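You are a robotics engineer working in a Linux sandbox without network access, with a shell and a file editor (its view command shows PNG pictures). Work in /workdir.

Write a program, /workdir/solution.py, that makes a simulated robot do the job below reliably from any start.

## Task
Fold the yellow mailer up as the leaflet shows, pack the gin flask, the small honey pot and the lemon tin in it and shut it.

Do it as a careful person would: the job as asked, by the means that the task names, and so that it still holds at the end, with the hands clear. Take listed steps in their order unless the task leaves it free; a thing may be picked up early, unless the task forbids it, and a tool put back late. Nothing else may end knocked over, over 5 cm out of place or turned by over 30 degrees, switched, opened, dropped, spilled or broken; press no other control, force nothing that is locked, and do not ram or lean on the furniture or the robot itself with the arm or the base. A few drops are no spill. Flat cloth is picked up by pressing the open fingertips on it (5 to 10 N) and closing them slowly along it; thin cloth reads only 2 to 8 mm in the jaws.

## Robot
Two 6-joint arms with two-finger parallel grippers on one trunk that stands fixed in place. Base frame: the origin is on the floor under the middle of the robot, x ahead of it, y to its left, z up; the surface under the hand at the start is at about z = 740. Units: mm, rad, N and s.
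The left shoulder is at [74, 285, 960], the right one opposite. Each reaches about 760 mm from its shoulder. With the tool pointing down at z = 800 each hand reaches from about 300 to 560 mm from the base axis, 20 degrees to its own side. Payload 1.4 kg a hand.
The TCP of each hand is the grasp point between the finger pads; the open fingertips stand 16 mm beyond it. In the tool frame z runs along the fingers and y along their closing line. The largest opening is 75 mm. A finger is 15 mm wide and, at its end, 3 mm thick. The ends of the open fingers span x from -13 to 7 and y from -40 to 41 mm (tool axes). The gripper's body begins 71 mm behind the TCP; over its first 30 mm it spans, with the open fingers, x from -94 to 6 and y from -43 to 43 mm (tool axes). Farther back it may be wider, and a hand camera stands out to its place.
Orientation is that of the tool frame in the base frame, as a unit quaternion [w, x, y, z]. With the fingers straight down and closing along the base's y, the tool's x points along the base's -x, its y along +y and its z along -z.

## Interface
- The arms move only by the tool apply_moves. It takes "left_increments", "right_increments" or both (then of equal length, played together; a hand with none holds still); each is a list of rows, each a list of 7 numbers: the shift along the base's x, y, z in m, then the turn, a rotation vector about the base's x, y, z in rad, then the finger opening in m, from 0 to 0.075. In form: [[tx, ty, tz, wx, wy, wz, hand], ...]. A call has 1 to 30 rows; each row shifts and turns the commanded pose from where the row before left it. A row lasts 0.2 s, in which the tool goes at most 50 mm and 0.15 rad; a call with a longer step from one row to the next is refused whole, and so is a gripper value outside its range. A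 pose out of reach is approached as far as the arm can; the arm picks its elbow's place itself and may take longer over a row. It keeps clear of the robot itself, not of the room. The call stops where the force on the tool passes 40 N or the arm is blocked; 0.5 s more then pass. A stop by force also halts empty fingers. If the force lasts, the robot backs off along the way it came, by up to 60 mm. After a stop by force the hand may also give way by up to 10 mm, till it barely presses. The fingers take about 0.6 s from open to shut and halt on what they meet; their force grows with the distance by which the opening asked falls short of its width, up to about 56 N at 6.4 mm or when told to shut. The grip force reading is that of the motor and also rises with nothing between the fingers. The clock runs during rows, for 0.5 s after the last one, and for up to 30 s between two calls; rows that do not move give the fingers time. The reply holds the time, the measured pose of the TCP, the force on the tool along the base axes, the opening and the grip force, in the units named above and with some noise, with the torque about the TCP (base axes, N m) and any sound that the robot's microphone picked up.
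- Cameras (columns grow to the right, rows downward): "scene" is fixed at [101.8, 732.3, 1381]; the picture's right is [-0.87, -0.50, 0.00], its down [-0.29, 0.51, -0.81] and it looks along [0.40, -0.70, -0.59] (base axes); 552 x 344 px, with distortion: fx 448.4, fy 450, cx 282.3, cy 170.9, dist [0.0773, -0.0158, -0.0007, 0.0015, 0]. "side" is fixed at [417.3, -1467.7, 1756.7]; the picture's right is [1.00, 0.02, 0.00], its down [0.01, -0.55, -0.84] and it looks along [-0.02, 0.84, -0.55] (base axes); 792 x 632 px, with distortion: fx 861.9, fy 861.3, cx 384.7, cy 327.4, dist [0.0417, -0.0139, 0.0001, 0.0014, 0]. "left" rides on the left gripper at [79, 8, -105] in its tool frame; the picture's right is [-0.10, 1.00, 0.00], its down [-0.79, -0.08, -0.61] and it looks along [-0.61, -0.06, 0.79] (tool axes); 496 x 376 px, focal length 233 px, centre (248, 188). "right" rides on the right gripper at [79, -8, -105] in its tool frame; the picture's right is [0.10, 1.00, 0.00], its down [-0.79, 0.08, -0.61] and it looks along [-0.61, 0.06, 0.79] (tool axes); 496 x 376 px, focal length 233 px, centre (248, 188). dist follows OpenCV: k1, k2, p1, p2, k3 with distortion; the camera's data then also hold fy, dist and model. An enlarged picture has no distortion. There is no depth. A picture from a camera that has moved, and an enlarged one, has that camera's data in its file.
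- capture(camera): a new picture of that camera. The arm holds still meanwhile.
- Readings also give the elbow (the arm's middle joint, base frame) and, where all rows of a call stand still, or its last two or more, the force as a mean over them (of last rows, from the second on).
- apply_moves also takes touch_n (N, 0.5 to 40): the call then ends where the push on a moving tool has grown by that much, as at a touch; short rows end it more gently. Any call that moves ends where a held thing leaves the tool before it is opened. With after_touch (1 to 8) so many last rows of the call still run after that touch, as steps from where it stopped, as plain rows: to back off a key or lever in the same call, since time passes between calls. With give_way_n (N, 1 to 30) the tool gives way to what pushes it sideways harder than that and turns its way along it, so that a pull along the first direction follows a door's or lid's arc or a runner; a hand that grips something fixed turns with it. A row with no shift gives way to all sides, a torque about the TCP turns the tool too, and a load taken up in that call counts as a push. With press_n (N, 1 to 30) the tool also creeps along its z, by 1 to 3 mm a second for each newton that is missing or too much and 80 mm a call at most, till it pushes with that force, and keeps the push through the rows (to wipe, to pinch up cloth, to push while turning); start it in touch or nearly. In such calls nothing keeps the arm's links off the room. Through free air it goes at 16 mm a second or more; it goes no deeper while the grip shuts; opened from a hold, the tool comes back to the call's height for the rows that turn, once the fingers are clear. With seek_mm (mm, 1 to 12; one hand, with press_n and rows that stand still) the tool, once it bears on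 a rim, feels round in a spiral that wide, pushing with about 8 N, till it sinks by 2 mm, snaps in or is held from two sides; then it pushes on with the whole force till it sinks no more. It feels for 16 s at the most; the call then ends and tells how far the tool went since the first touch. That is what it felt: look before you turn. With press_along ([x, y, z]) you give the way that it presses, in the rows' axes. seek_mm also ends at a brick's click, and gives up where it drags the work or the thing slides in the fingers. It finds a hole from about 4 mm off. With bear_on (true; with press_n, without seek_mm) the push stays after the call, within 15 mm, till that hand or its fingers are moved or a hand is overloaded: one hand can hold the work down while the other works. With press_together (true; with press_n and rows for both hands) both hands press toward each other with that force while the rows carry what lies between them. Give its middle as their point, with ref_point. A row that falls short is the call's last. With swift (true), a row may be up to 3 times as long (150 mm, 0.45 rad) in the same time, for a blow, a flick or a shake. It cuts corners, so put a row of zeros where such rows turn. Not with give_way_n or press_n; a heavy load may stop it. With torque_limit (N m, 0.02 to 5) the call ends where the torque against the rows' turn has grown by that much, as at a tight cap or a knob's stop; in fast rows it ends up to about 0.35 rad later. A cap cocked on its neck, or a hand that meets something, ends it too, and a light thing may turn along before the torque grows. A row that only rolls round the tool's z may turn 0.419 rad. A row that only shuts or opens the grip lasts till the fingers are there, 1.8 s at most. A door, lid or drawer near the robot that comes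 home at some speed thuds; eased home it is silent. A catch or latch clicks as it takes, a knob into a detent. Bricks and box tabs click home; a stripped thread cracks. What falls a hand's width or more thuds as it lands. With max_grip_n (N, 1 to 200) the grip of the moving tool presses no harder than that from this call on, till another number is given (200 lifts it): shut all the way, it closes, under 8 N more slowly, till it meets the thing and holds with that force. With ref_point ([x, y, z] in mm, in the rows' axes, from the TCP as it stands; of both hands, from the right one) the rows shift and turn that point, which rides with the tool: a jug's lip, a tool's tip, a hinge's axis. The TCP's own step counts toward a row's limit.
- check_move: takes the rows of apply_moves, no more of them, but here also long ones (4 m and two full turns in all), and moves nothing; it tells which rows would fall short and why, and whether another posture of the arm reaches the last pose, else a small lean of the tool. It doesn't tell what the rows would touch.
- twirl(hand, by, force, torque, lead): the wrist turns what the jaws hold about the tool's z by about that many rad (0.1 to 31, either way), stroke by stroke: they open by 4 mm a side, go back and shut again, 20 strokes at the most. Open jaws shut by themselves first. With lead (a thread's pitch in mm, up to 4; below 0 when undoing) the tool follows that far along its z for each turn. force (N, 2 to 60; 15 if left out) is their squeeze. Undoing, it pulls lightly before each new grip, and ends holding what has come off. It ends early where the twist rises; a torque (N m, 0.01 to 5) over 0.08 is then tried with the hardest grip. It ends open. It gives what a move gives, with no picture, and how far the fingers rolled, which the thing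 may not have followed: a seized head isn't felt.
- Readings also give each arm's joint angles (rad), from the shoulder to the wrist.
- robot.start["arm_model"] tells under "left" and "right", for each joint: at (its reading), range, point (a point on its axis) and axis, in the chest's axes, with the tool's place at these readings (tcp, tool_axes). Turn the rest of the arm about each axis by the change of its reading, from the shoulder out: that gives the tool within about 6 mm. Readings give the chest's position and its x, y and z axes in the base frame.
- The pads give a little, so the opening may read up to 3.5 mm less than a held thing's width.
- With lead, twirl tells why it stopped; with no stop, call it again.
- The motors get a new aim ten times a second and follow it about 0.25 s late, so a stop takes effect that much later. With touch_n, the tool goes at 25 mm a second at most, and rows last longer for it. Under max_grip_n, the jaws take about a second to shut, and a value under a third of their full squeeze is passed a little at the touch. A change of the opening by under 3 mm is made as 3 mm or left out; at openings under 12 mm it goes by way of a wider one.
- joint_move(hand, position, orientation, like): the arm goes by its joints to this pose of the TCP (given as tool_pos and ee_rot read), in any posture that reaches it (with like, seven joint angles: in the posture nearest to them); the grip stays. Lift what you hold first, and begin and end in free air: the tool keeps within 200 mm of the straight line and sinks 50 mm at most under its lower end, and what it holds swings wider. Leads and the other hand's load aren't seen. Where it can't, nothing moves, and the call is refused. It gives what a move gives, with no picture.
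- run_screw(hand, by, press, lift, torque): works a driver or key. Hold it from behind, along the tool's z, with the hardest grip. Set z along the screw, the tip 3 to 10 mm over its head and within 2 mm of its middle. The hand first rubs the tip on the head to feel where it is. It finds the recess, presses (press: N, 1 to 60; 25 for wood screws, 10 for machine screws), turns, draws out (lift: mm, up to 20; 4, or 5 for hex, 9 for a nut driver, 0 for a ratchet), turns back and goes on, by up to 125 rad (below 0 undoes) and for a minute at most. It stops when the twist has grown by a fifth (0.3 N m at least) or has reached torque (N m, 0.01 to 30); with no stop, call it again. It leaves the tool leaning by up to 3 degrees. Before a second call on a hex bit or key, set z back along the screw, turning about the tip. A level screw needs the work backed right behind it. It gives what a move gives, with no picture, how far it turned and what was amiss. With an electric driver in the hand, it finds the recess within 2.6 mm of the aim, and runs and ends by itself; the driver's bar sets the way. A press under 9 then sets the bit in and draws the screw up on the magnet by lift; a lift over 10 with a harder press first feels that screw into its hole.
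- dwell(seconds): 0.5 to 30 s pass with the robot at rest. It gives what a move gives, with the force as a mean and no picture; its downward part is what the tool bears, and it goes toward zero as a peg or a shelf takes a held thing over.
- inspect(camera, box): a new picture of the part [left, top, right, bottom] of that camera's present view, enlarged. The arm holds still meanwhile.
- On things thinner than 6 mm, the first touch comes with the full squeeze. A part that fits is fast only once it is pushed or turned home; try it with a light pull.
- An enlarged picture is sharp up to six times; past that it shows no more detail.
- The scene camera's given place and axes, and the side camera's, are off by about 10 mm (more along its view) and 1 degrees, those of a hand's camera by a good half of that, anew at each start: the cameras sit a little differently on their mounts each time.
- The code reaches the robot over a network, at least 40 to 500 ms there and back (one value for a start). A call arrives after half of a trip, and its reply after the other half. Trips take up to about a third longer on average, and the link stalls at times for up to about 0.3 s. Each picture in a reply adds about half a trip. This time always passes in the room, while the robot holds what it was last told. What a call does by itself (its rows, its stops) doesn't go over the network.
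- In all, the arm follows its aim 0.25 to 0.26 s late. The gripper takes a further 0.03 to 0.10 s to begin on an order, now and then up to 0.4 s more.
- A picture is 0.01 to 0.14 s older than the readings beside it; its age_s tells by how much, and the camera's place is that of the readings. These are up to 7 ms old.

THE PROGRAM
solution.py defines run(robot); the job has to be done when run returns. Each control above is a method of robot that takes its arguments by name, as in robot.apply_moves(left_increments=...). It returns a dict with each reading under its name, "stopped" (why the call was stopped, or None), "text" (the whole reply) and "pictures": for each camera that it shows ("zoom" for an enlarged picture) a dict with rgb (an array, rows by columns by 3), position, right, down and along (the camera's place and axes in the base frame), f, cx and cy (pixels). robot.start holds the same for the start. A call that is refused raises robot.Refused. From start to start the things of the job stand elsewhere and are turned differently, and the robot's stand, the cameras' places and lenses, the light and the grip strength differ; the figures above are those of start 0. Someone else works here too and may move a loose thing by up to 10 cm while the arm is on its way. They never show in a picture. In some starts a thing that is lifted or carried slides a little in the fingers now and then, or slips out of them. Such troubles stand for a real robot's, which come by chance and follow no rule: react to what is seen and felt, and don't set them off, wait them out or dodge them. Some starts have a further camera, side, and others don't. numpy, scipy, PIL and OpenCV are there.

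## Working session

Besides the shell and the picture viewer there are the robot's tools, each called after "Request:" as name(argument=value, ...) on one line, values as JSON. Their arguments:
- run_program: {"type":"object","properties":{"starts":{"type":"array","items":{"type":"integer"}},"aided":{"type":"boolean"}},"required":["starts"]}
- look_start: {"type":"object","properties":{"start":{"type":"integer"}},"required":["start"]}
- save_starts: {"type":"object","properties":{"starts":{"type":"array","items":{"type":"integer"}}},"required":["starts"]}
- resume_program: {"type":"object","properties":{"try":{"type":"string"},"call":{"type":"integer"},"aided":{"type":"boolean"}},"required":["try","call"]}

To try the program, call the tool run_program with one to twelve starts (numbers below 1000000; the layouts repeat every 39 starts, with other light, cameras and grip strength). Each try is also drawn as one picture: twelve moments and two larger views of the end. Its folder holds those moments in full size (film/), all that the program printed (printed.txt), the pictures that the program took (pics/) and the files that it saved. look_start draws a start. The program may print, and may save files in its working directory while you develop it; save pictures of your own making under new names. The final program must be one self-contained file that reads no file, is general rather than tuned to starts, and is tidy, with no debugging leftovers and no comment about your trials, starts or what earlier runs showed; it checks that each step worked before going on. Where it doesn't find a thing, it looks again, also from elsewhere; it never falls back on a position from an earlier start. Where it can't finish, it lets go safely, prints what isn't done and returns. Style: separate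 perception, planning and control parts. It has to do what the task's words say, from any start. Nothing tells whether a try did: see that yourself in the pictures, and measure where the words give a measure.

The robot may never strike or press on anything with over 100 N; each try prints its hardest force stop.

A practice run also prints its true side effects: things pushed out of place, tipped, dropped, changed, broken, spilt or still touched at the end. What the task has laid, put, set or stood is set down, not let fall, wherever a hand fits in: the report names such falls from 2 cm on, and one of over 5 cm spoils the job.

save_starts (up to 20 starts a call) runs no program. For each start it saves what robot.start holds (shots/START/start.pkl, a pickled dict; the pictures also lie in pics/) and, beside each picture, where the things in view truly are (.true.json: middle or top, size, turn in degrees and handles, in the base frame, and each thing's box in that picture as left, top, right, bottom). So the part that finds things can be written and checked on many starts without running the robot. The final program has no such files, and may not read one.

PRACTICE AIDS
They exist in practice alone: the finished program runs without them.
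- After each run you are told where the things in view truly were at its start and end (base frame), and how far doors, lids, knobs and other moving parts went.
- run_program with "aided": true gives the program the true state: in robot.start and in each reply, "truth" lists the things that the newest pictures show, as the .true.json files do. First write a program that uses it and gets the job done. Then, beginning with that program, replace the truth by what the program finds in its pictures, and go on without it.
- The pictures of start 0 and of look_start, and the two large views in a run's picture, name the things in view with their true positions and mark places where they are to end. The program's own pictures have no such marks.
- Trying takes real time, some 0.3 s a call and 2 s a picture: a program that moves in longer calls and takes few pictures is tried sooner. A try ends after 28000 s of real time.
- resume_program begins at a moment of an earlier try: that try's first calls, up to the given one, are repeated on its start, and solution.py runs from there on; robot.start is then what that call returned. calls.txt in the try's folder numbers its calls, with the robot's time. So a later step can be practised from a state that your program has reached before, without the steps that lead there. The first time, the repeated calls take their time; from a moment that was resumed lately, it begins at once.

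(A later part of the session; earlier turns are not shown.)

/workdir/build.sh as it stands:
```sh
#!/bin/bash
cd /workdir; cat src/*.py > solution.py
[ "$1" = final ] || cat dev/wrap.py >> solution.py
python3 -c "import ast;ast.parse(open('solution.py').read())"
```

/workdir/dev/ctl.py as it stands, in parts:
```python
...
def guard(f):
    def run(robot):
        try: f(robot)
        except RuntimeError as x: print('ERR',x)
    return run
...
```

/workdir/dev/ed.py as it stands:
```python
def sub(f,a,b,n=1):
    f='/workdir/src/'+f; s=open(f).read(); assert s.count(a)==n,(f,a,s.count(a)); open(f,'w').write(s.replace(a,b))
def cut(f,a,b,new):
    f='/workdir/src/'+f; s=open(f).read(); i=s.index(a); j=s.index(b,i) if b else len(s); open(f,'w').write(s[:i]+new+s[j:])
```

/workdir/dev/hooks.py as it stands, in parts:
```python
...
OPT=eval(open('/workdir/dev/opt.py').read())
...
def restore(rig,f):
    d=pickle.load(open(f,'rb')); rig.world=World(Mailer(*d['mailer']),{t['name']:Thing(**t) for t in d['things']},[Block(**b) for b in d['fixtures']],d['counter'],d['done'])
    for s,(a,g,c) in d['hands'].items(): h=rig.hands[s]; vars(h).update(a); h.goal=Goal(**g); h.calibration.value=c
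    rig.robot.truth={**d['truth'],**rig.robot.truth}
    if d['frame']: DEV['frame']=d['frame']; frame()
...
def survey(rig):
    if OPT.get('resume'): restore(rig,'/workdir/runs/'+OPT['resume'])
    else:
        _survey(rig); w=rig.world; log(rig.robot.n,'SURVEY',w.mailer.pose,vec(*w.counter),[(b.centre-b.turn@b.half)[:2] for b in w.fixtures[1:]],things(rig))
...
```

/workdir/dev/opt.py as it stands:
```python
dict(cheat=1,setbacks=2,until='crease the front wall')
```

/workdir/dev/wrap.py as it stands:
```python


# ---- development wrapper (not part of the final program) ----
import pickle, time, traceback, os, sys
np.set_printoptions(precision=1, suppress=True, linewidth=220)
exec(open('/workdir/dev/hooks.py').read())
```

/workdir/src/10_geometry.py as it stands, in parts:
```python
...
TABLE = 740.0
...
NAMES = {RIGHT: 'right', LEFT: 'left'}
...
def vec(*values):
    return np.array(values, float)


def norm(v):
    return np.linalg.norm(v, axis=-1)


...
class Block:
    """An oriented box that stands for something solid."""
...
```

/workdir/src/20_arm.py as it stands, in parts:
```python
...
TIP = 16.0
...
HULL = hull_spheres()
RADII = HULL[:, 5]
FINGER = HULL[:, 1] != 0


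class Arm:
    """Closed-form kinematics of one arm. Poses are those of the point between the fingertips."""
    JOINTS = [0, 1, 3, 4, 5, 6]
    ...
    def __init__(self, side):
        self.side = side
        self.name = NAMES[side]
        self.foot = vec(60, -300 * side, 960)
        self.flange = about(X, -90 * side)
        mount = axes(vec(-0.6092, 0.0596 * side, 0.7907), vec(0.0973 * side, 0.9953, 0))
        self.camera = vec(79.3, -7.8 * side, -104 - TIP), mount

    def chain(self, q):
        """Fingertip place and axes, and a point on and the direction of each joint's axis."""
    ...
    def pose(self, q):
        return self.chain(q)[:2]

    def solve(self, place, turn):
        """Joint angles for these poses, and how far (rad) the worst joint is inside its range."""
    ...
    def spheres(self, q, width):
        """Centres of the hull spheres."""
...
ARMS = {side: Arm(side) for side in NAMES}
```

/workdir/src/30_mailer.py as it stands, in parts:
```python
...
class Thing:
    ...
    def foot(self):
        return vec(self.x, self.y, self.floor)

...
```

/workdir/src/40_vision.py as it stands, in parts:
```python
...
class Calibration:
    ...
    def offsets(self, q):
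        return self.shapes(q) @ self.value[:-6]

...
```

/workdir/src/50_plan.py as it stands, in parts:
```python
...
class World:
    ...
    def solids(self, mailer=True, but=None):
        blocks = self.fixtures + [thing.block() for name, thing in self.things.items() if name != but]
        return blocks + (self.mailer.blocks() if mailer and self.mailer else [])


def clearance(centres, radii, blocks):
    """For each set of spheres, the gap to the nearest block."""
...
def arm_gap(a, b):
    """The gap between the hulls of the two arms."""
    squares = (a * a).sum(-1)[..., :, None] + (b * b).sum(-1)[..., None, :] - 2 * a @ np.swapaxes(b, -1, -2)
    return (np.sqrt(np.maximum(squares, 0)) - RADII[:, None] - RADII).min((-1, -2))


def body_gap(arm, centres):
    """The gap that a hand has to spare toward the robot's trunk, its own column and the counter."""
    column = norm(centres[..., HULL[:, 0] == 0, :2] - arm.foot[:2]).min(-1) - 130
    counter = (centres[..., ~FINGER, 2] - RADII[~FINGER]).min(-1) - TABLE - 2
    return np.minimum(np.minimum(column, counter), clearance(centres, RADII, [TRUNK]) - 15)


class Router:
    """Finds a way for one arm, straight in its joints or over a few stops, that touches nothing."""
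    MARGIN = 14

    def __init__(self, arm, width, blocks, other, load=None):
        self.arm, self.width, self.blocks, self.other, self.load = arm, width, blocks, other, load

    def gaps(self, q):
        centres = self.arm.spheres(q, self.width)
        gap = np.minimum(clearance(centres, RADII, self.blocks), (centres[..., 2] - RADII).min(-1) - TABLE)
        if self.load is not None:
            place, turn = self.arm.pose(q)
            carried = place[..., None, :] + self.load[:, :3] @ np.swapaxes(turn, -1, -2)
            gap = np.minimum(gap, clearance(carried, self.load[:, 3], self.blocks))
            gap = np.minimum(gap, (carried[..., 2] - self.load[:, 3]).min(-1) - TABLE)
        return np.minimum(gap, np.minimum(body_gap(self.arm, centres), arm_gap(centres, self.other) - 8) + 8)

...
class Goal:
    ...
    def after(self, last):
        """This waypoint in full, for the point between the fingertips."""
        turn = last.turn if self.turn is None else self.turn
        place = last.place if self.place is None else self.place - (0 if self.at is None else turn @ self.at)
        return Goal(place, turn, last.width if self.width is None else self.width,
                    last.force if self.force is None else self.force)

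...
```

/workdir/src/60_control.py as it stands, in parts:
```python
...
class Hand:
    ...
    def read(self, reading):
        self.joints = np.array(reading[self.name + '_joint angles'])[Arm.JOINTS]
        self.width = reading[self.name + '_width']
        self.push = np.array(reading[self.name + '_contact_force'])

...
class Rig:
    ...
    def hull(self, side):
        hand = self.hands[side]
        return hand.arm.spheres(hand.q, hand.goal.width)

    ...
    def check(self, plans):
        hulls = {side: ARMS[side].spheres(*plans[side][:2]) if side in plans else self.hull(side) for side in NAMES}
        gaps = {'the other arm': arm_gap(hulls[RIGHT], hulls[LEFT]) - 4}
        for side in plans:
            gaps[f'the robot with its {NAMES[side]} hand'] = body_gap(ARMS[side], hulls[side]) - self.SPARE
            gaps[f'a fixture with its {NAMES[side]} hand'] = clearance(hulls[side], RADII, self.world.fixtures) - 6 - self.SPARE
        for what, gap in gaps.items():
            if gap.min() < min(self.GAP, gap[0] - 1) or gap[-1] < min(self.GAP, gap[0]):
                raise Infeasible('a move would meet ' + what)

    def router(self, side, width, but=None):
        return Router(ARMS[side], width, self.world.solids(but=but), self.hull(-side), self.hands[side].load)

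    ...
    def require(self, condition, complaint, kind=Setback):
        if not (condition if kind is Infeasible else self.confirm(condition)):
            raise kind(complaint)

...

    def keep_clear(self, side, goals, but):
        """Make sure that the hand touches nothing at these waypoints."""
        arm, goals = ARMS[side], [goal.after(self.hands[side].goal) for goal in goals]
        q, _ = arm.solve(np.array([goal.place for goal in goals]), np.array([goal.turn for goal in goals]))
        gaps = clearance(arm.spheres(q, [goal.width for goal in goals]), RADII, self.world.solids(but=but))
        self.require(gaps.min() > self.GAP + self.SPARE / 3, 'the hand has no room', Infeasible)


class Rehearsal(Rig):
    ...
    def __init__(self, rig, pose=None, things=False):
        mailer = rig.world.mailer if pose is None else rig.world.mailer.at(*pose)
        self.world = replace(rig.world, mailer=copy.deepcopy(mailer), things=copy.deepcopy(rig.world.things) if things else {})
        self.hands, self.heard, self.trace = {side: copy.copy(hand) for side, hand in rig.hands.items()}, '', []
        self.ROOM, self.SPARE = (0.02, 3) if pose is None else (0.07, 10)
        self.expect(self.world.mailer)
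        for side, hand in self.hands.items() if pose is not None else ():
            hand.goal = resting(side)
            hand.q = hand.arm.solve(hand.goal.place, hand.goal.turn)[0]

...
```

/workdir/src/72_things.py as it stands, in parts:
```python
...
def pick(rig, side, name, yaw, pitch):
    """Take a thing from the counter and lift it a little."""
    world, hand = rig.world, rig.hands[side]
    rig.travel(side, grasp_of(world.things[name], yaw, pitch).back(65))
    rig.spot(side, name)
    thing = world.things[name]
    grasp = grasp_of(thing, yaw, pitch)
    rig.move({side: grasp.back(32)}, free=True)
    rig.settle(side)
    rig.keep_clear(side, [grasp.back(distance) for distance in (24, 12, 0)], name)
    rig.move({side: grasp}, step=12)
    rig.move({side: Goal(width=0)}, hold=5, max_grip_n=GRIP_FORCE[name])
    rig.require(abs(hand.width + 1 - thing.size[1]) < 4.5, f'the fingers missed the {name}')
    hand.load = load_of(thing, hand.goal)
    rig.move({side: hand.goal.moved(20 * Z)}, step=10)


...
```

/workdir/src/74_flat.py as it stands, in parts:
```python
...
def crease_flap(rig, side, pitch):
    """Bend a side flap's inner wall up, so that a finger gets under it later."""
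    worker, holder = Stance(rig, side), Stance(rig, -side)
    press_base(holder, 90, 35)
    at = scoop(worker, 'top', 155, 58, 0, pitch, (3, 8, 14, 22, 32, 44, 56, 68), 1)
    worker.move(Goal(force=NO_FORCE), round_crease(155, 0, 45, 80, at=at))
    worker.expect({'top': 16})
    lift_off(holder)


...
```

```bash
cd /workdir; cat > /tmp/e.py <<'E'
exec(open('/workdir/dev/ed.py').read())
sub('20_arm.py','''FINGER = HULL[:, 1] != 0
''','''FINGER = HULL[:, 1] != 0
GUARD = np.array([(x, s * y, z, 20.) for s in (1, -1) for x, y, z in
                  ((-1, 37, -13), (-1, 47, -50), (0, 54, -75), (-79, 55, -75), (-60, 43, -53))])
GUARDED = Block('guarded', vec(0, 0, 653), vec(156, 420, 200))
''')
sub('20_arm.py','''        self.camera = vec(79.3, -7.8 * side, -104 - TIP), mount
''','''        self.camera = vec(79.3, -7.8 * side, -104 - TIP), mount
        self.guard = np.vstack([GUARD, (85, -8 * side, -139, 25)])
''')
cut('50_plan.py','def body_gap','class Router','''def body_gap(arm, q):
    """At these joint readings, the hand's gap to the zones round trunk and shoulder that the robot keeps it out of."""
    place, turn = arm.pose(q)
    centres, radii = place[..., None, :] + arm.guard[:, :3] @ np.swapaxes(turn, -1, -2), arm.guard[:, 3]
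    column = (norm(centres[..., :2] - arm.foot[:2]) - radii).min(-1) - 88
    return np.minimum(column, clearance(centres, radii, [GUARDED]) - 5)


def counter_gap(centres):
    """How far all of a hand but its fingers is above the counter."""
    return (centres[..., ~FINGER, 2] - RADII[~FINGER]).min(-1) - TABLE - 2


''')
sub('50_plan.py','''    def __init__(self, arm, width, blocks, other, load=None):
        self.arm, self.width, self.blocks, self.other, self.load = arm, width, blocks, other, load
''','''    def __init__(self, arm, offsets, width, blocks, other, load=None):
        self.arm, self.offsets, self.width, self.blocks, self.other, self.load = arm, offsets, width, blocks, other, load
''')
sub('50_plan.py','''np.minimum(body_gap(self.arm, centres), arm_gap(centres, self.other) - 8) + 8)''','''np.minimum(body_gap(self.arm, q - self.offsets), arm_gap(centres, self.other) - 8) + 6)''')
sub('60_control.py','''        return Router(ARMS[side], width, self.world.solids(but=but), self.hull(-side), self.hands[side].load)''',
'''        hand = self.hands[side]
        return Router(hand.arm, hand.calibration.offsets(hand.q), width, self.world.solids(but=but), self.hull(-side), hand.load)''')
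sub('60_control.py','''        for side in plans:
            gaps[f'the robot with its {NAMES[side]} hand'] = body_gap(ARMS[side], hulls[side]) - self.SPARE
''','''        for side, (path, _, forces) in plans.items():
            commands = self.hands[side].commands(path, forces)[0]
            gaps[f'the robot with its {NAMES[side]} hand'] = body_gap(ARMS[side], commands) - self.SPARE
            gaps[f'the counter with its {NAMES[side]} hand'] = counter_gap(hulls[side]) - self.SPARE
''')
sub('60_control.py','''    def keep_clear(self, side, goals, but):
        """Make sure that the hand touches nothing at these waypoints."""
        arm, goals = ARMS[side], [goal.after(self.hands[side].goal) for goal in goals]
        q, _ = arm.solve(np.array([goal.place for goal in goals]), np.array([goal.turn for goal in goals]))
        gaps = clearance(arm.spheres(q, [goal.width for goal in goals]), RADII, self.world.solids(but=but))
        self.require(gaps.min() > self.GAP + self.SPARE / 3, 'the hand has no room', Infeasible)
''','''    def keep_clear(self, side, goals, blocks, fingers=True):
        """Make sure that at these waypoints the arm touches none of the blocks, with its fingers or apart from them."""
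        arm, goals = ARMS[side], [goal.after(self.hands[side].goal) for goal in goals]
        q, _ = arm.solve(np.array([goal.place for goal in goals]), np.array([goal.turn for goal in goals]))
        parts = fingers | ~FINGER
        gaps = clearance(arm.spheres(q, [goal.width for goal in goals])[:, parts], RADII[parts], blocks)
        self.require(gaps.min() > self.GAP + self.SPARE / 3, 'the hand has no room', Infeasible)
''')
sub('72_things.py',"(24, 12, 0)], name)","(24, 12, 0)], world.solids(but=name))")
sub('60_control.py',"(0.02, 3) if pose is None","(0.035, 3) if pose is None")
sub('74_flat.py',"(3, 8, 14, 22, 32, 44, 56, 68), 1)","(2, 5, 8, 12, 16, 22, 32, 44, 56, 68, 78), 1.5)")
E
python3 /tmp/e.py; python3 dev/sim.py q 3 7 12 20 23 33 35 38; echo "dict(cheat=1,setbacks=2,trace=('scoop',),watch=('oR','tR','iR','oL','tL','iL'),resume='095_start12/s164.pkl',until='lock the first side')" > dev/opt.py; ./build.sh
```

```text
3 rows 3278 cpu 4 n 12 slides 3 parks 0 [410. -25. -90.] 
7 rows 3302 cpu 5 n 13 slides 3 parks 1 [410. -25. 270.] 
12 rows 2924 cpu 3 n 11 slides 1 parks 1 [410.   0. -90.] 
20 rows 3128 cpu 3 n 12 slides 2 parks 1 [410.   0. -90.] 
23 rows 3779 cpu 5 n 15 slides 4 parks 2 [410.   0. -90.] 
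33 rows 3351 cpu 3 n 13 slides 3 parks 1 [410.   0. 270.] 
35 rows 30 cpu 2 n 1 slides 0 parks 0 [ 234. -167.  -88.] FAIL crease the first ear no way was found to crease the first ear[('plan', 2146), ('plan_work', 2123), ('require', 1483)]
38 rows 2996 cpu 3 n 11 slides 1 parks 1 [410. -25. -90.] 
```

Request:
resume_program(try="095_start12", call=164, aided=true)

```text
start 12: the program ran to its end; ended at 555 s after 57 calls; force stops 0; side effects: none; picture: runs/097_start12/film.png
truly, at the start (base frame, mm): yellow mailer middle [394.0, 69.0, 741.0], turned -101.0 degrees; gin flask middle [431.0, 491.0, 751.0], turned -18.0 degrees; yellow mailer inside top [398.0, 69.0, 743.0], turned -101.0 degrees; small honey pot middle [466.0, -341.0, 756.0], turned 50.0 degrees; lemon tin middle [426.0, -219.0, 749.0], turned -16.0 degrees; yellow mailer right inner wall middle [360.0, -114.0, 741.0], turned to 0.0 degrees (shut 90.0, open 0.0); yellow mailer right wall top middle [366.0, -83.0, 741.0], turned to 0.0 degrees (shut 90.0, open 0.0); yellow mailer right outer wall middle [372.0, -51.0, 741.0], turned to -0.0 degrees (shut 90.0, open 0.0); yellow mailer right back ear middle [453.0, -57.0, 741.0], turned to 0.0 degrees (shut 90.0, open 0.0); yellow mailer right front ear middle [293.0, -27.0, 741.0], turned to -0.0 degrees (shut 90.0, open 0.0); yellow mailer left front ear middle [335.0, 196.0, 741.0], turned to -0.0 degrees (shut 90.0, open 0.0); yellow mailer front wall middle [313.0, 85.0, 741.0], turned to -0.0 degrees (shut 90.0, open 0.0); yellow mailer left outer wall middle [417.0, 190.0, 741.0], turned to -0.0 degrees (shut 90.0, open 0.0); yellow mailer left wall top middle [423.0, 222.0, 741.0], turned to 0.0 degrees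 (shut 90.0, open 0.0); yellow mailer right lid wing middle [537.0, -63.0, 741.0], turned to 0.0 degrees (shut 90.0, open 0.0); yellow mailer left inner wall middle [429.0, 253.0, 741.0], turned to 0.0 degrees (shut 90.0, open 0.0)
truly, at the end (base frame, mm): yellow mailer middle [411.0, -4.0, 742.0], turned -91.0 degrees; gin flask middle [431.0, 491.0, 751.0], turned -18.0 degrees; yellow mailer inside top [415.0, -4.0, 743.0], turned -91.0 degrees; small honey pot middle [466.0, -341.0, 756.0], turned 50.0 degrees; lemon tin middle [361.0, -386.0, 749.0], turned -16.0 degrees; yellow mailer left front ear middle [356.0, 87.0, 778.0], turned to 89.9 degrees (shut 90.0, open 0.0); yellow mailer right front ear middle [353.0, -94.0, 778.0], turned to 89.0 degrees (shut 90.0, open 0.0); yellow mailer left inner wall middle [414.0, 181.0, 752.0], turned to 1.3 degrees (shut 90.0, open 0.0); yellow mailer right inner wall middle [408.0, -189.0, 752.0], turned to 2.9 degrees (shut 90.0, open 0.0); yellow mailer left wall top middle [414.0, 151.0, 743.0], turned to 15.1 degrees (shut 90.0, open 0.0); yellow mailer right wall top middle [409.0, -159.0, 743.0], turned to 14.7 degrees (shut 90.0, open 0.0); yellow mailer left outer wall middle [413.0, 118.0, 742.0], turned to 0.2 degrees (shut 90.0, open 0.0); yellow mailer right outer wall middle [409.0, -127.0, 742.0], turned to 0.2 degrees (shut 90.0, open 0.0); yellow mailer left back ear middle [494.0, 82.0, 765.0], turned to 95.2 degrees (shut 90.0, open 0.0); yellow mailer front wall middle [337.0, -3.0, 762.0], turned to 45.4 degrees (shut 90.0, open 0.0); yellow mailer right back ear middle [491.0, -96.0, 765.0], turned to 89.3 degrees (shut 90.0, open 0.0)
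truly, parts that move: yellow mailer right inner wall turns from 90 (shut) to 0 (open) degrees: 0 at the start, 0 to 17.8 on the way, 2.9 at the end; yellow mailer right wall top turns from 90 (shut) to 0 (open) degrees: 0 at the start, 0 to 39.4 on the way, 14.7 at the end; yellow mailer right outer wall turns from 90 (shut) to 0 (open) degrees: -0 at the start, -0.1 to 2.9 on the way, 0.2 at the end; yellow mailer right back ear turns from 90 (shut) to 0 (open) degrees: 0 at the start, 0 to 172 on the way, 89.3 at the end; yellow mailer right front ear turns from 90 (shut) to 0 (open) degrees: -0 at the start, -0 to 172 on the way, 89 at the end; yellow mailer left front ear turns from 90 (shut) to 0 (open) degrees: -0 at the start, -0 to 172 on the way, 89.9 at the end; yellow mailer front wall turns from 90 (shut) to 0 (open) degrees: -0 at the start, -0 to 92.5 on the way, 45.4 at the end; yellow mailer left outer wall turns from 90 (shut) to 0 (open) degrees: -0 at the start, -0 to 4.6 on the way, 0.2 at the end
```

```bash
cd /workdir; cut -c1-170 runs/097_start12/log.txt
```

```text
0 DO crease_flap s=1 p=0 0.1s
  2 v0 look press_base:1 l q0.91/202 d[ 1.2  0.9 -0. ] err[ 1.  -0.5 -0.4] 
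    . 4 scoop:1803 r [204.   0.  34.] lag[ 0.4  0.8 -0.4] w36.0 box [-1.  0.  0.] oR=0 tR=-0 iR=-0 oL=0 tL=-0 iL=-0
  5 v1 look scoop:1803 r q0.84/43 d[-1.4  1.9  0.7] err[-0.4  1.4  0.5] 
    . 6 scoop:1806 r [201.   0.  11.] lag[-1.7  0.6  0. ] w36.0 box [ 0. -1. -0.] oR=0 tR=-0 iR=-0 oL=0 tL=-0 iL=-0
    . 7 scoop:1809 r [195.   0.   3.] lag[ 2.7 -2.7 -4.1] w36.4 box [ 0. -1. -0.] oR=0 tR=-0 iR=-0 oL=0 tL=-0 iL=-0
    . 9 scoop:1815 r [149.   0.  60.] lag[-16.6  -1.4   4. ] w36.4 box [ 0. -1. -0.] oR=-0 tR=39 iR=18 oL=0 tL=-0 iL=-0
 15 v3 STOCK q0.98 [407.   2. -90.] err[-0.7 -1.5 -0. ]  | feR=95 beR=89 tR=15 iR=3 feL=95 beL=95
15 DO crease_flap s=-1 p=0 0.0s
  17 v4 look press_base:1 r q0.92/197 d[-1.6  2.2 -0.1] err[-2.2  0.6 -0.1] 
    . 19 scoop:1803 l [-204.    0.   34.] lag[ 0.7 -0.3  0.3] w36.0 box [ 2. -1.  0.] oR=0 tR=15 iR=3 oL=0 tL=-0 iL=-0
  20 v5 look scoop:1803 l q0.94/86 d[ 1.9  0.5 -0.1] err[-0.4  1.2 -0.2] 
    . 21 scoop:1806 l [-201.    0.   11.] lag[ 0.7 -0.4 -0.3] w36.0 box [ 0. -1.  0.] oR=0 tR=15 iR=3 oL=0 tL=-0 iL=-0
    . 22 scoop:1809 l [-195.    0.    3.] lag[-4.5  0.4 -2.1] w36.4 box [ 0. -1.  0.] oR=0 tR=15 iR=3 oL=0 tL=-0 iL=-0
    . 24 scoop:1815 l [-149.    0.   60.] lag[15.5  1.3  6.3] w36.3 box [ 0. -1.  0.] oR=0 tR=15 iR=3 oL=-0 tL=41 iL=16
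 30 v7 STOCK q0.97 [408.   2. -90.] err[-0.3 -0.9 -0.3]  | feR=95 beR=89 tR=15 iR=3 feL=95 beL=95 tL=15
30 DO crease_front_wall s=-1 s=[(-20, 46), (-14, 94)] 0.1s
  33 v8 look pinch_ear:18 r q0.95/211 d[-0.3  1.5  0. ] err[-0.5  0.6 -0.3] 
  42 v9 look pinch_ear:18 l q0.96/23 d[-3.1 -1.3  0.6] err[ 0.3 -0.5  0.2] feR=95/89
 57 v11 STOCK q0.97 [408.   5. -89.] err[-0.  -0.3  0. ]  | front=45 feR=89 beR=89 tR=15 iR=3 feL=90 beL=95 tL=15
END calls 57 cpu 3 clock None
```

```bash
cd /workdir; tail -2 runs/097_start12/calls.txt; mv runs/097_start12/s57.pkl runs/097_start12/s221.pkl
python3 - <<'E'
s=open('/workdir/dev/hooks.py').read()
s=s.replace("restore(rig,'/workdir/runs/'+OPT['resume'])","restore(rig,'/workdir/runs/'+OPT['resume']); rig.robot.n=int(OPT['resume'].split('/s')[1][:-4])")
open('/workdir/dev/hooks.py','w').write(s)
E
echo "dict(cheat=1,setbacks=1,trace=('stand_walls','crease_side','roll_side','squeeze_side','press_top'),resume='097_start12/s221.pkl')" > dev/opt.py; ./build.sh
```

```text
220 555.2 s capture
221 555.3 s capture
```

Request:
resume_program(try="097_start12", call=221, aided=true)

```text
start 12: the program ran to its end; ended at 1530 s after 543 calls; force stops 0; side effects: none; picture: runs/098_start12/film.png
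truly, at the start (base frame, mm): yellow mailer middle [394.0, 69.0, 741.0], turned -101.0 degrees; gin flask middle [431.0, 491.0, 751.0], turned -18.0 degrees; yellow mailer inside top [398.0, 69.0, 743.0], turned -101.0 degrees; small honey pot middle [466.0, -341.0, 756.0], turned 50.0 degrees; lemon tin middle [426.0, -219.0, 749.0], turned -16.0 degrees; yellow mailer right inner wall middle [360.0, -114.0, 741.0], turned to 0.0 degrees (shut 90.0, open 0.0); yellow mailer right wall top middle [366.0, -83.0, 741.0], turned to 0.0 degrees (shut 90.0, open 0.0); yellow mailer right outer wall middle [372.0, -51.0, 741.0], turned to -0.0 degrees (shut 90.0, open 0.0); yellow mailer right back ear middle [453.0, -57.0, 741.0], turned to 0.0 degrees (shut 90.0, open 0.0); yellow mailer right front ear middle [293.0, -27.0, 741.0], turned to -0.0 degrees (shut 90.0, open 0.0); yellow mailer left front ear middle [335.0, 196.0, 741.0], turned to -0.0 degrees (shut 90.0, open 0.0); yellow mailer front wall middle [313.0, 85.0, 741.0], turned to -0.0 degrees (shut 90.0, open 0.0); yellow mailer left outer wall middle [417.0, 190.0, 741.0], turned to -0.0 degrees (shut 90.0, open 0.0); yellow mailer left wall top middle [423.0, 222.0, 741.0], turned to 0.0 degrees (shut 90.0, open 0.0); yellow mailer right lid wing middle [537.0, -63.0, 741.0], turned to 0.0 degrees (shut 90.0, open 0.0); yellow mailer left inner wall middle [429.0, 253.0, 741.0], turned to 0.0 degrees (shut 90.0, open 0.0)
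truly, at the end (base frame, mm): yellow mailer middle [361.0, -2.0, 741.0], turned -77.0 degrees; gin flask middle [431.0, 491.0, 751.0], turned -18.0 degrees; yellow mailer inside top [365.0, -1.0, 743.0], turned -77.0 degrees; small honey pot middle [466.0, -341.0, 756.0], turned 50.0 degrees; lemon tin middle [361.0, -386.0, 749.0], turned -16.0 degrees; yellow mailer left inner wall middle [319.0, 178.0, 753.0], turned to 1.8 degrees (shut 90.0, open 0.0); yellow mailer left front ear middle [287.0, 79.0, 777.0], turned to 75.3 degrees (shut 90.0, open 0.0); yellow mailer left wall top middle [326.0, 149.0, 743.0], turned to 14.8 degrees (shut 90.0, open 0.0); yellow mailer right inner wall middle [392.0, -137.0, 792.0], turned to 74.2 degrees (shut 90.0, open 0.0); yellow mailer left outer wall middle [333.0, 117.0, 742.0], turned to 0.8 degrees (shut 90.0, open 0.0); yellow mailer left back ear middle [396.0, 98.0, 778.0], turned to 89.9 degrees (shut 90.0, open 0.0); yellow mailer right front ear middle [330.0, -102.0, 778.0], turned to 88.3 degrees (shut 90.0, open 0.0); yellow mailer left lid wing middle [468.0, 129.0, 819.0], turned to 0.0 degrees (shut 90.0, open 0.0); yellow mailer right wall top middle [394.0, -148.0, 765.0], turned to 24.2 degrees (shut 90.0, open 0.0); yellow mailer right outer wall middle [388.0, -120.0, 752.0], turned to 20.8 degrees (shut 90.0, open 0.0); yellow mailer right back ear middle [437.0, -78.0, 778.0], turned to 86.8 degrees (shut 90.0, open 0.0)
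truly, parts that move: yellow mailer right inner wall turns from 90 (shut) to 0 (open) degrees: 0 at the start, 0 to 133.8 on the way, 74.2 at the end; yellow mailer right wall top turns from 90 (shut) to 0 (open) degrees: 0 at the start, -8.7 to 60.4 on the way, 24.2 at the end; yellow mailer right outer wall turns from 90 (shut) to 0 (open) degrees: -0 at the start, -0.1 to 91.1 on the way, 20.8 at the end; yellow mailer right back ear turns from 90 (shut) to 0 (open) degrees: 0 at the start, 0 to 155.2 on the way, 86.8 at the end; yellow mailer right front ear turns from 90 (shut) to 0 (open) degrees: -0 at the start, -0 to 125.6 on the way, 88.3 at the end; yellow mailer left front ear turns from 90 (shut) to 0 (open) degrees: -0 at the start, -0 to 95.3 on the way, 75.3 at the end; yellow mailer front wall turns from 90 (shut) to 0 (open) degrees: -0 at the start, -0 to 92.6 on the way, 51.6 at the end; yellow mailer left outer wall turns from 90 (shut) to 0 (open) degrees: -0 at the start, -0 to 14.5 on the way, 0.8 at the end
```

```bash
cd /workdir; cut -c1-210 runs/098_start12/log.txt | head -90
```

```text
221 DO lock_first_side s=1 s=[(45, 43), (52, 90)] s=25 0.3s
    . 223 pinch_ear:1851 r [90. 79. 64.] lag[ 0.2  1.1 -1.9] w30.1 box [0. 0. 0.] front=45 feR=89 beR=89 tR=15 iR=3 feL=90 beL=95 tL=15
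  224 v0 look pinch_ear:18 r q0.95/123 d[-0.6  2.5  0.2] err[-0.7  2.2  0.1] 
    . 225 pinch_ear:1851 r [90. 79. 64.] lag[ 0.9  1.4 -1.7] w30.1 box [ 1. -2. -0.] front=45 feR=89 beR=89 tR=15 iR=3 feL=90 beL=95 tL=15
    . 226 pinch_ear:1851 r [90. 79. 64.] lag[-0.4 -1.2 -2.6] w30.1 box [ 1. -2. -0.] front=45 feR=89 beR=89 tR=15 iR=3 feL=90 beL=95 tL=15
    . 227 pinch_ear:1851 r [90. 79. 64.] lag[ 1.7 -2.1 -2.1] w30.1 box [ 1. -2. -0.] front=45 feR=89 beR=89 tR=15 iR=3 feL=90 beL=95 tL=15
    . 228 pinch_ear:1851 r [90. 79. 64.] lag[ 1.8 -1.  -0.1] w30.1 box [ 1. -2. -0.] front=45 feR=89 beR=89 tR=15 iR=3 feL=90 beL=95 tL=15
    . 229 pinch_ear:1852 r [90. 80. 22.] lag[ 1.3  0.5 -0.6] w30.1 box [ 1. -2. -0.] front=45 feR=89 beR=89 tR=15 iR=3 feL=90 beL=95 tL=15
    . 230 pinch_ear:1853 r [90. 80. 22.] lag[1.1 0.8 0.1] w1.9 box [ 1. -2.  0.] front=45 feR=89 beR=90 tR=15 iR=3 feL=90 beL=95 tL=15
    . 231 swing_wall:1891 r [90. 58. 34.] lag[-0.1  0.3  0.8] w1.9 box [ 1. -3. -0.] front=45 back=42 feR=89 beR=89 tR=15 iR=3 feL=90 beL=95 tL=15
    . 233 pinch_ear:1851 l [-88.  50.  75.] lag[ 0.7  0.  -0.4] w30.3 box [ 2. -4. -0.] front=45 back=42 feR=89 beR=89 tR=15 iR=3 feL=90 beL=95 tL=15
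  234 v1 look pinch_ear:18 l q0.93/61 d[ 2.7 -1.2 -0.3] err[1.  3.  0.1] 
    . 235 pinch_ear:1851 l [-88.  51.  75.] lag[ 0.   0.1 -0.3] w30.3 box [-1. -3. -0.] front=45 back=42 feR=89 beR=89 tR=15 iR=3 feL=90 beL=95 tL=15
    . 236 pinch_ear:1852 l [-88.  54.  33.] lag[-0.2  0.1 -1. ] w30.3 box [-1. -3. -0.] front=45 back=42 feR=89 beR=89 tR=15 iR=3 feL=90 beL=95 tL=15
    . 237 pinch_ear:1853 l [-88.  54.  33.] lag[ 0.9 -0.2 -1. ] w1.9 box [-1. -3. -0.] front=45 back=42 feR=89 beR=89 tR=15 iR=3 feL=90 beL=90 tL=15
    . 238 relay:1905 r [87. 60. 34.] lag[-0.7  2.3  1.2] w28.1 box [-1. -3. -0.] front=45 back=42 feR=89 beR=89 tR=15 iR=3 feL=90 beL=90 tL=15
    . 239 relay:1905 r [87. 26. 68.] lag[0.1 1.4 0.1] w28.1 box [-1. -3. -0.] front=45 back=42 feR=89 beR=89 tR=15 iR=3 feL=90 beL=90 tL=15
    . 241 stand_walls:1924 r [  69. -104.   51.] lag[-1.1  3.2  0.5] w31.0 box [-1. -3. -0.] front=45 back=42 feR=89 beR=89 tR=15 iR=3 feL=90 beL=90 tL=15
  242 v2 look stand_walls: r q0.93/118 d[-1.7 -0.5 -0.2] err[-0.7  2.4 -0.1] 
    . 243 stand_walls:1924 r [  69. -104.   50.] lag[-2.7  1.8  0.5] w31.0 box [ 1. -2.  0.] front=45 back=42 feR=89 beR=89 tR=15 iR=3 feL=90 beL=90 tL=15
    . 244 stand_walls:1924 r [  69. -104.   50.] lag[ 0.7  0.6 -0.1] w31.0 box [ 1. -2.  0.] front=45 back=42 feR=89 beR=89 tR=15 iR=3 feL=90 beL=90 tL=15
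    . 245 stand_walls:1925 r [ 55. -84.  30.] lag[-0.4  1.7 -0.2] w31.0 box [ 1. -2.  0.] front=45 back=42 feR=89 beR=89 tR=15 iR=3 feL=90 beL=90 tL=15
    . 246 stand_walls:1926 r [ 55. -84.  30.] lag[-0.2  0.1 -0.8] w2.4 box [ 1. -2.  0.] front=44 back=42 feR=89 beR=89 tR=15 iR=3 feL=90 beL=90 tL=15
    . 247 stand_walls:1927 r [ 55. -53.  42.] lag[-1.3  0.9 -2.3] w2.4 box [-0. -1.  0.] front=91 back=42 feR=89 beR=89 tR=15 iR=3 feL=90 beL=90 tL=15
    . 248 swing_wall:1891 l [-86.  30.  23.] lag[ 1.8  1.4 -1.5] w1.9 box [-0. -1.  0.] front=91 back=90 feR=89 beR=89 tR=15 iR=3 feL=90 beL=91 tL=15
    . 249 stand_walls:1930 l [-86.  30.  23.] lag[1.6 3.  1.6] w1.9 box [-0. -1.  0.] front=91 back=90 feR=89 beR=89 tR=15 iR=3 feL=90 beL=91 tL=15
    . 250 stand_walls:1931 r [ 55. -53.  42.] lag[-1.2  5.7 -1. ] w40.5 box [-0. -0.  0.] front=64 back=90 feR=89 beR=89 tR=15 iR=3 feL=90 beL=90 tL=15
    . 251 stand_walls:1931 r [ 72. -51.  78.] lag[0.1 3.5 0.1] w40.4 box [1. 1. 1.] front=50 back=90 feR=89 beR=89 tR=15 iR=3 feL=90 beL=90 tL=15
    . 253 crease_side:1941 r [218.   0.  51.] lag[ 0.7  4.  -0.6] w44.4 box [1. 1. 1.] front=50 back=91 feR=89 beR=89 tR=15 iR=3 feL=90 beL=90 tL=15
  254 v3 look crease_side: r q0.89/123 d[0.2 4.8 2.6] err[-0.3  4.2  1.5] 
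    . 255 crease_side:1942 r [212.   0.  22.] lag[ 1.1  1.9 -0.7] w44.4 box [ 0. -3. -2.] front=50 back=91 feR=89 beR=89 tR=15 iR=3 feL=90 beL=90 tL=15
    . 256 crease_side:1943 r [212.   0.  22.] lag[ 1.5  1.8 -0.4] w44.2 box [ 0. -3. -2.] front=50 back=91 feR=89 beR=89 tR=15 iR=3 feL=90 beL=90 tL=15
    . 257 crease_side:1943 r [212.   0.  22.] lag[ 1.3  1.3 -0.6] w44.4 box [ 0. -3. -2.] front=50 back=91 feR=89 beR=89 tR=15 iR=3 feL=90 beL=90 tL=15
    . 258 crease_side:1943 r [212.   0.  22.] lag[-0.  -1.4 -1.6] w44.4 box [ 0. -3. -2.] front=50 back=91 feR=89 beR=89 tR=15 iR=3 feL=90 beL=90 tL=15
    . 259 crease_side:1944 r [185.   0.  27.] lag[-1.4  0.4 -2.2] w44.4 box [ 0. -3. -2.] front=50 back=91 feR=89 beR=89 tR=15 iR=4 feL=90 beL=90 tL=15
    . 260 crease_side:1946 r [168.   0.  60.] lag[-1.9  3.5  0.9] w44.5 box [ 0. -3. -2.] front=50 back=91 feR=89 beR=89 oR=10 tR=26 iR=9 feL=90 beL=90 tL=15
    . 261 crease_side:1946 r [146.   0.  84.] lag[-2.7  3.3  1.4] w44.5 box [ 0. -3. -2.] front=50 back=91 feR=89 beR=89 oR=23 tR=33 iR=12 feL=90 beL=90 tL=15
    . 262 crease_side:1946 r [118.   0.  99.] lag[-1.1  1.6 -1. ] w44.5 box [ 0. -3. -2.] front=50 back=91 feR=89 beR=89 oR=42 tR=37 iR=14 feL=90 beL=90 tL=15
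    . 263 crease_side:1946 r [ 79.   0. 106.] lag[-0.1  1.8  1.3] w44.5 box [ 0. -3. -2.] front=50 back=91 feR=89 beR=89 oR=74 tR=29 iR=10 feL=90 beL=90 tL=15
    . 264 crease_side:1946 r [40.  0. 96.] lag[-7.9  2.4  4.7] w44.5 box [ 0. -3. -2.] front=50 back=91 feR=95 beR=89 oR=90 tR=40 iR=15 feL=90 beL=90 tL=15
    . 265 crease_side:1946 r [31.  0. 78.] lag[-12.4   1.6   0.6] w44.5 box [ 0. -3. -2.] front=50 back=91 feR=93 beR=98 oR=91 tR=28 iR=60 feL=90 beL=90 tL=15
    . 266 crease_side:1946 r [29.  0. 59.] lag[ -8.3  -4.  -13. ] w44.5 box [ 0. -3. -2.] front=50 back=91 feR=93 beR=109 oR=91 tR=21 iR=76 feL=90 beL=90 tL=15
    . 267 crease_side:1948 r [131.   0.  95.] lag[-0.6  3.   3.5] w44.4 box [ 0. -3. -2.] front=50 back=91 feR=91 beR=109 oR=48 tR=19 iR=36 feL=90 beL=90 tL=15
    . 268 crease_side:1949 r [152. -26. 125.] lag[ 1.1 -0.6 -2.2] w44.4 box [ 0. -3. -2.] front=50 back=91 feR=91 beR=109 oR=48 tR=19 iR=36 feL=90 beL=90 tL=15
    . 269 roll_side:1964 r [181.   0.  88.] lag[0.3 1.7 1.2] w58.3 box [ 0. -3. -2.] front=50 back=91 feR=91 beR=109 oR=48 tR=19 iR=36 feL=90 beL=90 tL=15
  270 v4 look roll_side:19 r q0.86/100 d[ 0.8 -0.9  2.4] err[0.5 2.4 4.6] tR=51/19 iR=5/36
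    . 271 roll_side:1965 r [178.   0.  59.] lag[ 0.5  0.7 -1. ] w58.3 box [-1. -2. -5.] front=50 back=91 feR=91 beR=109 oR=48 tR=19 iR=36 feL=90 beL=90 tL=15
    . 272 roll_side:1967 r [82.  0. 33.] lag[  7.4  -8.  -16.6] w58.5 box [-1. -2. -5.] front=50 back=91 feR=93 beR=96 oR=91 tR=24 iR=70 feL=90 beL=90 tL=15
    . 273 roll_side:1969 r [80.  0. 24.] lag[  5.4 -18.  -37.5] w33.6 box [-2. -0. -4.] front=50 back=91 feR=91 beR=109 oR=91 tR=7 iR=96 feL=90 beL=90 tL=15
    . 274 squeeze_side:1982 r [84.  0. 20.] lag[  6.4 -22.7 -44.4] w28.1 box [-1.  2. -3.] front=50 back=91 feR=92 beR=110 oR=91 tR=10 iR=94 feL=90 beL=89 tL=15
    . 275 squeeze_side:1983 r [90.  0. 20.] lag[  7.5 -28.4 -46.3] w15.8 box [-0.  5. -1.] front=50 back=91 feR=92 beR=110 oR=91 tR=16 iR=86 feL=90 beL=88 tL=15
    . 276 squeeze_side:1984 r [90.  0. 20.] lag[  6.4 -32.  -48.7] w0.0 box [-0.  5. -1.] front=50 back=91 feR=94 beR=106 oR=91 tR=28 iR=66 feL=90 beL=88 tL=15
    . 277 squeeze_side:1985 r [90.  0. 20.] lag[  6.4 -32.  -48.7] w0.0 box [-0.  5. -1.] front=50 back=91 feR=94 beR=106 oR=91 tR=28 iR=66 feL=90 beL=88 tL=15
    . 278 squeeze_side:1987 r [90.  0. 20.] lag[  6.3 -31.3 -47.6] w0.0 box [-0.  5. -1.] front=50 back=91 feR=94 beR=106 oR=91 tR=29 iR=66 feL=90 beL=88 tL=15
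    . 279 squeeze_side:1987 r [90.  0. 20.] lag[  4.2 -28.3 -41.6] w0.0 box [-0.  5. -1.] front=50 back=91 feR=94 beR=106 oR=91 tR=30 iR=65 feL=90 beL=88 tL=15
    . 280 squeeze_side:1987 r [90.  0. 20.] lag[  2.4 -25.1 -38.3] w0.0 box [-0.  5. -1.] front=50 back=91 feR=94 beR=106 oR=91 tR=31 iR=64 wR=-3 feL=90 beL=88 tL=15
    . 281 squeeze_side:1988 r [90.  0. 20.] lag[  6.5 -32.4 -48.1] w0.0 box [-0.  5. -1.] front=50 back=91 feR=94 beR=106 oR=91 tR=32 iR=64 wR=-3 feL=90 beL=88 tL=15
    . 282 squeeze_side:1989 r [90.  0. 20.] lag[ 11.7 -33.2 -48.5] w25.9 box [-0.  5. -1.] front=50 back=91 feR=87 beR=96 oR=84 tR=30 iR=69 feL=90 beL=88 tL=15
    . 283 squeeze_side:1982 r [84.  0. 20.] lag[ 10.8 -34.2 -48. ] w26.2 box [-0.  5. -1.] front=50 back=91 feR=94 beR=96 oR=89 tR=30 iR=66 feL=90 beL=88 tL=15
    . 284 squeeze_side:1983 r [90.  0. 20.] lag[ 13.8 -33.7 -47.2] w14.2 box [-0.  6. -1.] front=50 back=91 feR=95 beR=96 oR=91 tR=31 iR=63 wR=-3 feL=90 beL=88 tL=15
    . 285 squeeze_side:1984 r [90.  0. 20.] lag[  8.5 -34.9 -48.4] w0.0 box [-0.  6. -1.] front=50 back=91 feR=96 beR=98 oR=91 tR=32 iR=62 wR=-3 feL=90 beL=88 tL=15
    . 286 squeeze_side:1985 r [90.  0. 20.] lag[  8.5 -34.9 -48.4] w0.0 box [-0.  6. -1.] front=50 back=91 feR=96 beR=98 oR=91 tR=32 iR=63 wR=-3 feL=90 beL=88 tL=15
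    . 287 squeeze_side:1987 r [90.  0. 20.] lag[  9.2 -33.1 -46.5] w0.0 box [-0.  6. -1.] front=50 back=91 feR=96 beR=98 oR=91 tR=32 iR=64 wR=-3 feL=90 beL=88 tL=15
    . 288 squeeze_side:1987 r [90.  0. 20.] lag[  6.6 -30.5 -41.5] w0.0 box [-0.  6. -1.] front=50 back=91 feR=96 beR=98 oR=91 tR=32 iR=64 wR=-3 feL=90 beL=88 tL=15
    . 289 squeeze_side:1987 r [90.  0. 20.] lag[  6.1 -28.3 -39.1] w0.0 box [-0.  6. -1.] front=50 back=91 feR=96 beR=99 oR=91 tR=33 iR=64 wR=-3 feL=90 beL=88 tL=15
    . 290 squeeze_side:1988 r [90.  0. 20.] lag[  9.2 -35.4 -48.3] w0.0 box [-0.  6. -1.] front=50 back=91 feR=96 beR=99 oR=91 tR=33 iR=64 wR=-3 feL=90 beL=88 tL=15
    . 291 squeeze_side:1989 r [90.  0. 20.] lag[ 13.  -36.1 -48.6] w25.9 box [-0.  6. -1.] front=50 back=91 feR=86 beR=96 oR=82 tR=32 iR=68 feL=90 beL=88 tL=15
    . 292 squeeze_side:1982 r [84.  0. 20.] lag[ 10.3 -36.  -47.9] w26.2 box [-0.  6. -1.] front=50 back=91 feR=90 beR=96 oR=86 tR=32 iR=67 feL=90 beL=88 tL=15
    . 293 squeeze_side:1983 r [90.  0. 20.] lag[ 15.3 -36.1 -48.1] w14.2 box [-0.  6. -1.] front=50 back=91 feR=96 beR=96 oR=91 tR=32 iR=65 wR=-3 feL=90 beL=88 tL=15
    . 294 squeeze_side:1984 r [90.  0. 20.] lag[  9.6 -37.1 -48.1] w0.0 box [-0.  6. -1.] front=50 back=91 feR=96 beR=97 oR=91 tR=32 iR=65 wR=-3 feL=90 beL=88 tL=15
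    . 295 squeeze_side:1985 r [90.  0. 20.] lag[  9.5 -36.3 -47.4] w0.0 box [-0.  6. -1.] front=50 back=91 feR=96 beR=97 oR=91 tR=32 iR=65 wR=-3 feL=90 beL=88 tL=15
    . 296 squeeze_side:1987 r [90.  0. 20.] lag[  9.5 -35.1 -46.4] w0.0 box [-0.  6. -1.] front=50 back=91 feR=96 beR=97 oR=91 tR=32 iR=66 wR=-3 feL=90 beL=88 tL=15
    . 297 squeeze_side:1987 r [90.  0. 20.] lag[  7.5 -32.7 -42.7] w0.0 box [-0.  6. -1.] front=50 back=91 feR=96 beR=97 oR=91 tR=33 iR=66 wR=-3 feL=90 beL=87 tL=15
    . 298 squeeze_side:1987 r [90.  0. 20.] lag[  6.6 -29.9 -38.2] w0.0 box [-0.  6. -1.] front=50 back=91 feR=96 beR=97 oR=91 tR=33 iR=66 wR=-3 feL=90 beL=87 tL=15
    . 299 squeeze_side:1988 r [90.  0. 20.] lag[  9.9 -36.1 -46.9] w0.0 box [-0.  6. -1.] front=50 back=91 feR=96 beR=98 oR=91 tR=33 iR=66 wR=-3 feL=90 beL=87 tL=15
    . 300 squeeze_side:1989 r [90.  0. 20.] lag[ 14.1 -37.4 -47.9] w26.1 box [-0.  6. -1.] front=50 back=91 feR=86 beR=96 oR=82 tR=33 iR=70 feL=90 beL=88 tL=15
    . 301 roll_side:1976 r [ 90. -10.  75.] lag[-0.2 -5.4 -5. ] w25.9 box [-2.  3. -3.] front=50 back=91 feR=79 beR=96 oR=64 tR=25 iR=72 feL=90 beL=89 tL=15
    . 302 press_top:1995 r [90. -0. 72.] lag[ 1.6 -1.7 -3.3] w0.0 box [-2.  3. -3.] front=50 back=91 feR=79 beR=96 oR=56 tR=27 iR=78 feL=90 beL=89 tL=15
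    . 303 press_top:1996 r [90. -0. 61.] lag[22.5 -1.1 -7. ] w0.0 box [-2.  3. -3.] front=50 back=91 feR=104 beR=96 oR=76 tR=25 iR=78 feL=90 beL=89 tL=15
    . 304 press_top:1997 r [90. -5. 80.] lag[ 4.1 -0.9 -3.5] w0.0 box [-2.  3. -3.] front=50 back=91 feR=95 beR=96 oR=61 tR=24 iR=66 feL=90 beL=90 tL=15
 311 v6 STOCK q0.98 [413.  11. -89.] err[ 0.8 -0.6 -0.1] feR=88/95 beR=89/96 iR=45/52 | front=49 back=46 feR=95 beR=96 oR=52 tR=19 iR=52 feL=85 beL=90 tL=15
311 DO lock_first_side s=1 s=[(45, 43), (52, 90)] s=25 0.1s
    . 313 pinch_ear:1851 l [-90.  46.  75.] lag[-1.5 -2.2 -0.2] w30.4 box [-1.  1. -0.] front=49 back=46 feR=95 beR=96 oR=52 tR=19 iR=52 feL=85 beL=90 tL=15
  314 v7 look pinch_ear:18 l q0.91/101 d[1.  2.8 0.2] err[1.8 2.2 0.2] 
    . 315 pinch_ear:1851 l [-90.  46.  75.] lag[-1.2  0.7  0.4] w30.4 box [-2. -2. -0.] front=49 back=46 feR=95 beR=96 oR=52 tR=19 iR=52 feL=85 beL=90 tL=15
    . 316 pinch_ear:1852 l [-90.  52.  33.] lag[-0.1  0.2 -1.5] w30.4 box [-2. -2. -0.] front=49 back=46 feR=95 beR=96 oR=52 tR=19 iR=52 feL=85 beL=90 tL=15
    . 317 pinch_ear:1853 l [-90.  52.  33.] lag[0.1 0.6 0.6] w1.9 box [-3. -2. -0.] front=49 back=46 feR=95 beR=96 oR=52 tR=19 iR=52 feL=85 beL=90 tL=15
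    . 319 stand_walls:1924 r [  69. -101.   53.] lag[-1.2  2.1 -0.3] w29.5 box [-3. -2. -0.] front=49 back=46 feR=95 beR=96 oR=52 tR=19 iR=52 feL=85 beL=90 tL=15
  320 v8 look stand_walls: r q0.86/159 d[-4.  -1.8 -0.5] err[-1.2  0.4 -0.2] 
    . 321 stand_walls:1924 r [  69. -101.   53.] lag[-1.1  1.3  0.9] w29.5 box [ 1. -0.  0.] front=49 back=46 feR=95 beR=96 oR=52 tR=19 iR=52 feL=85 beL=90 tL=15
```

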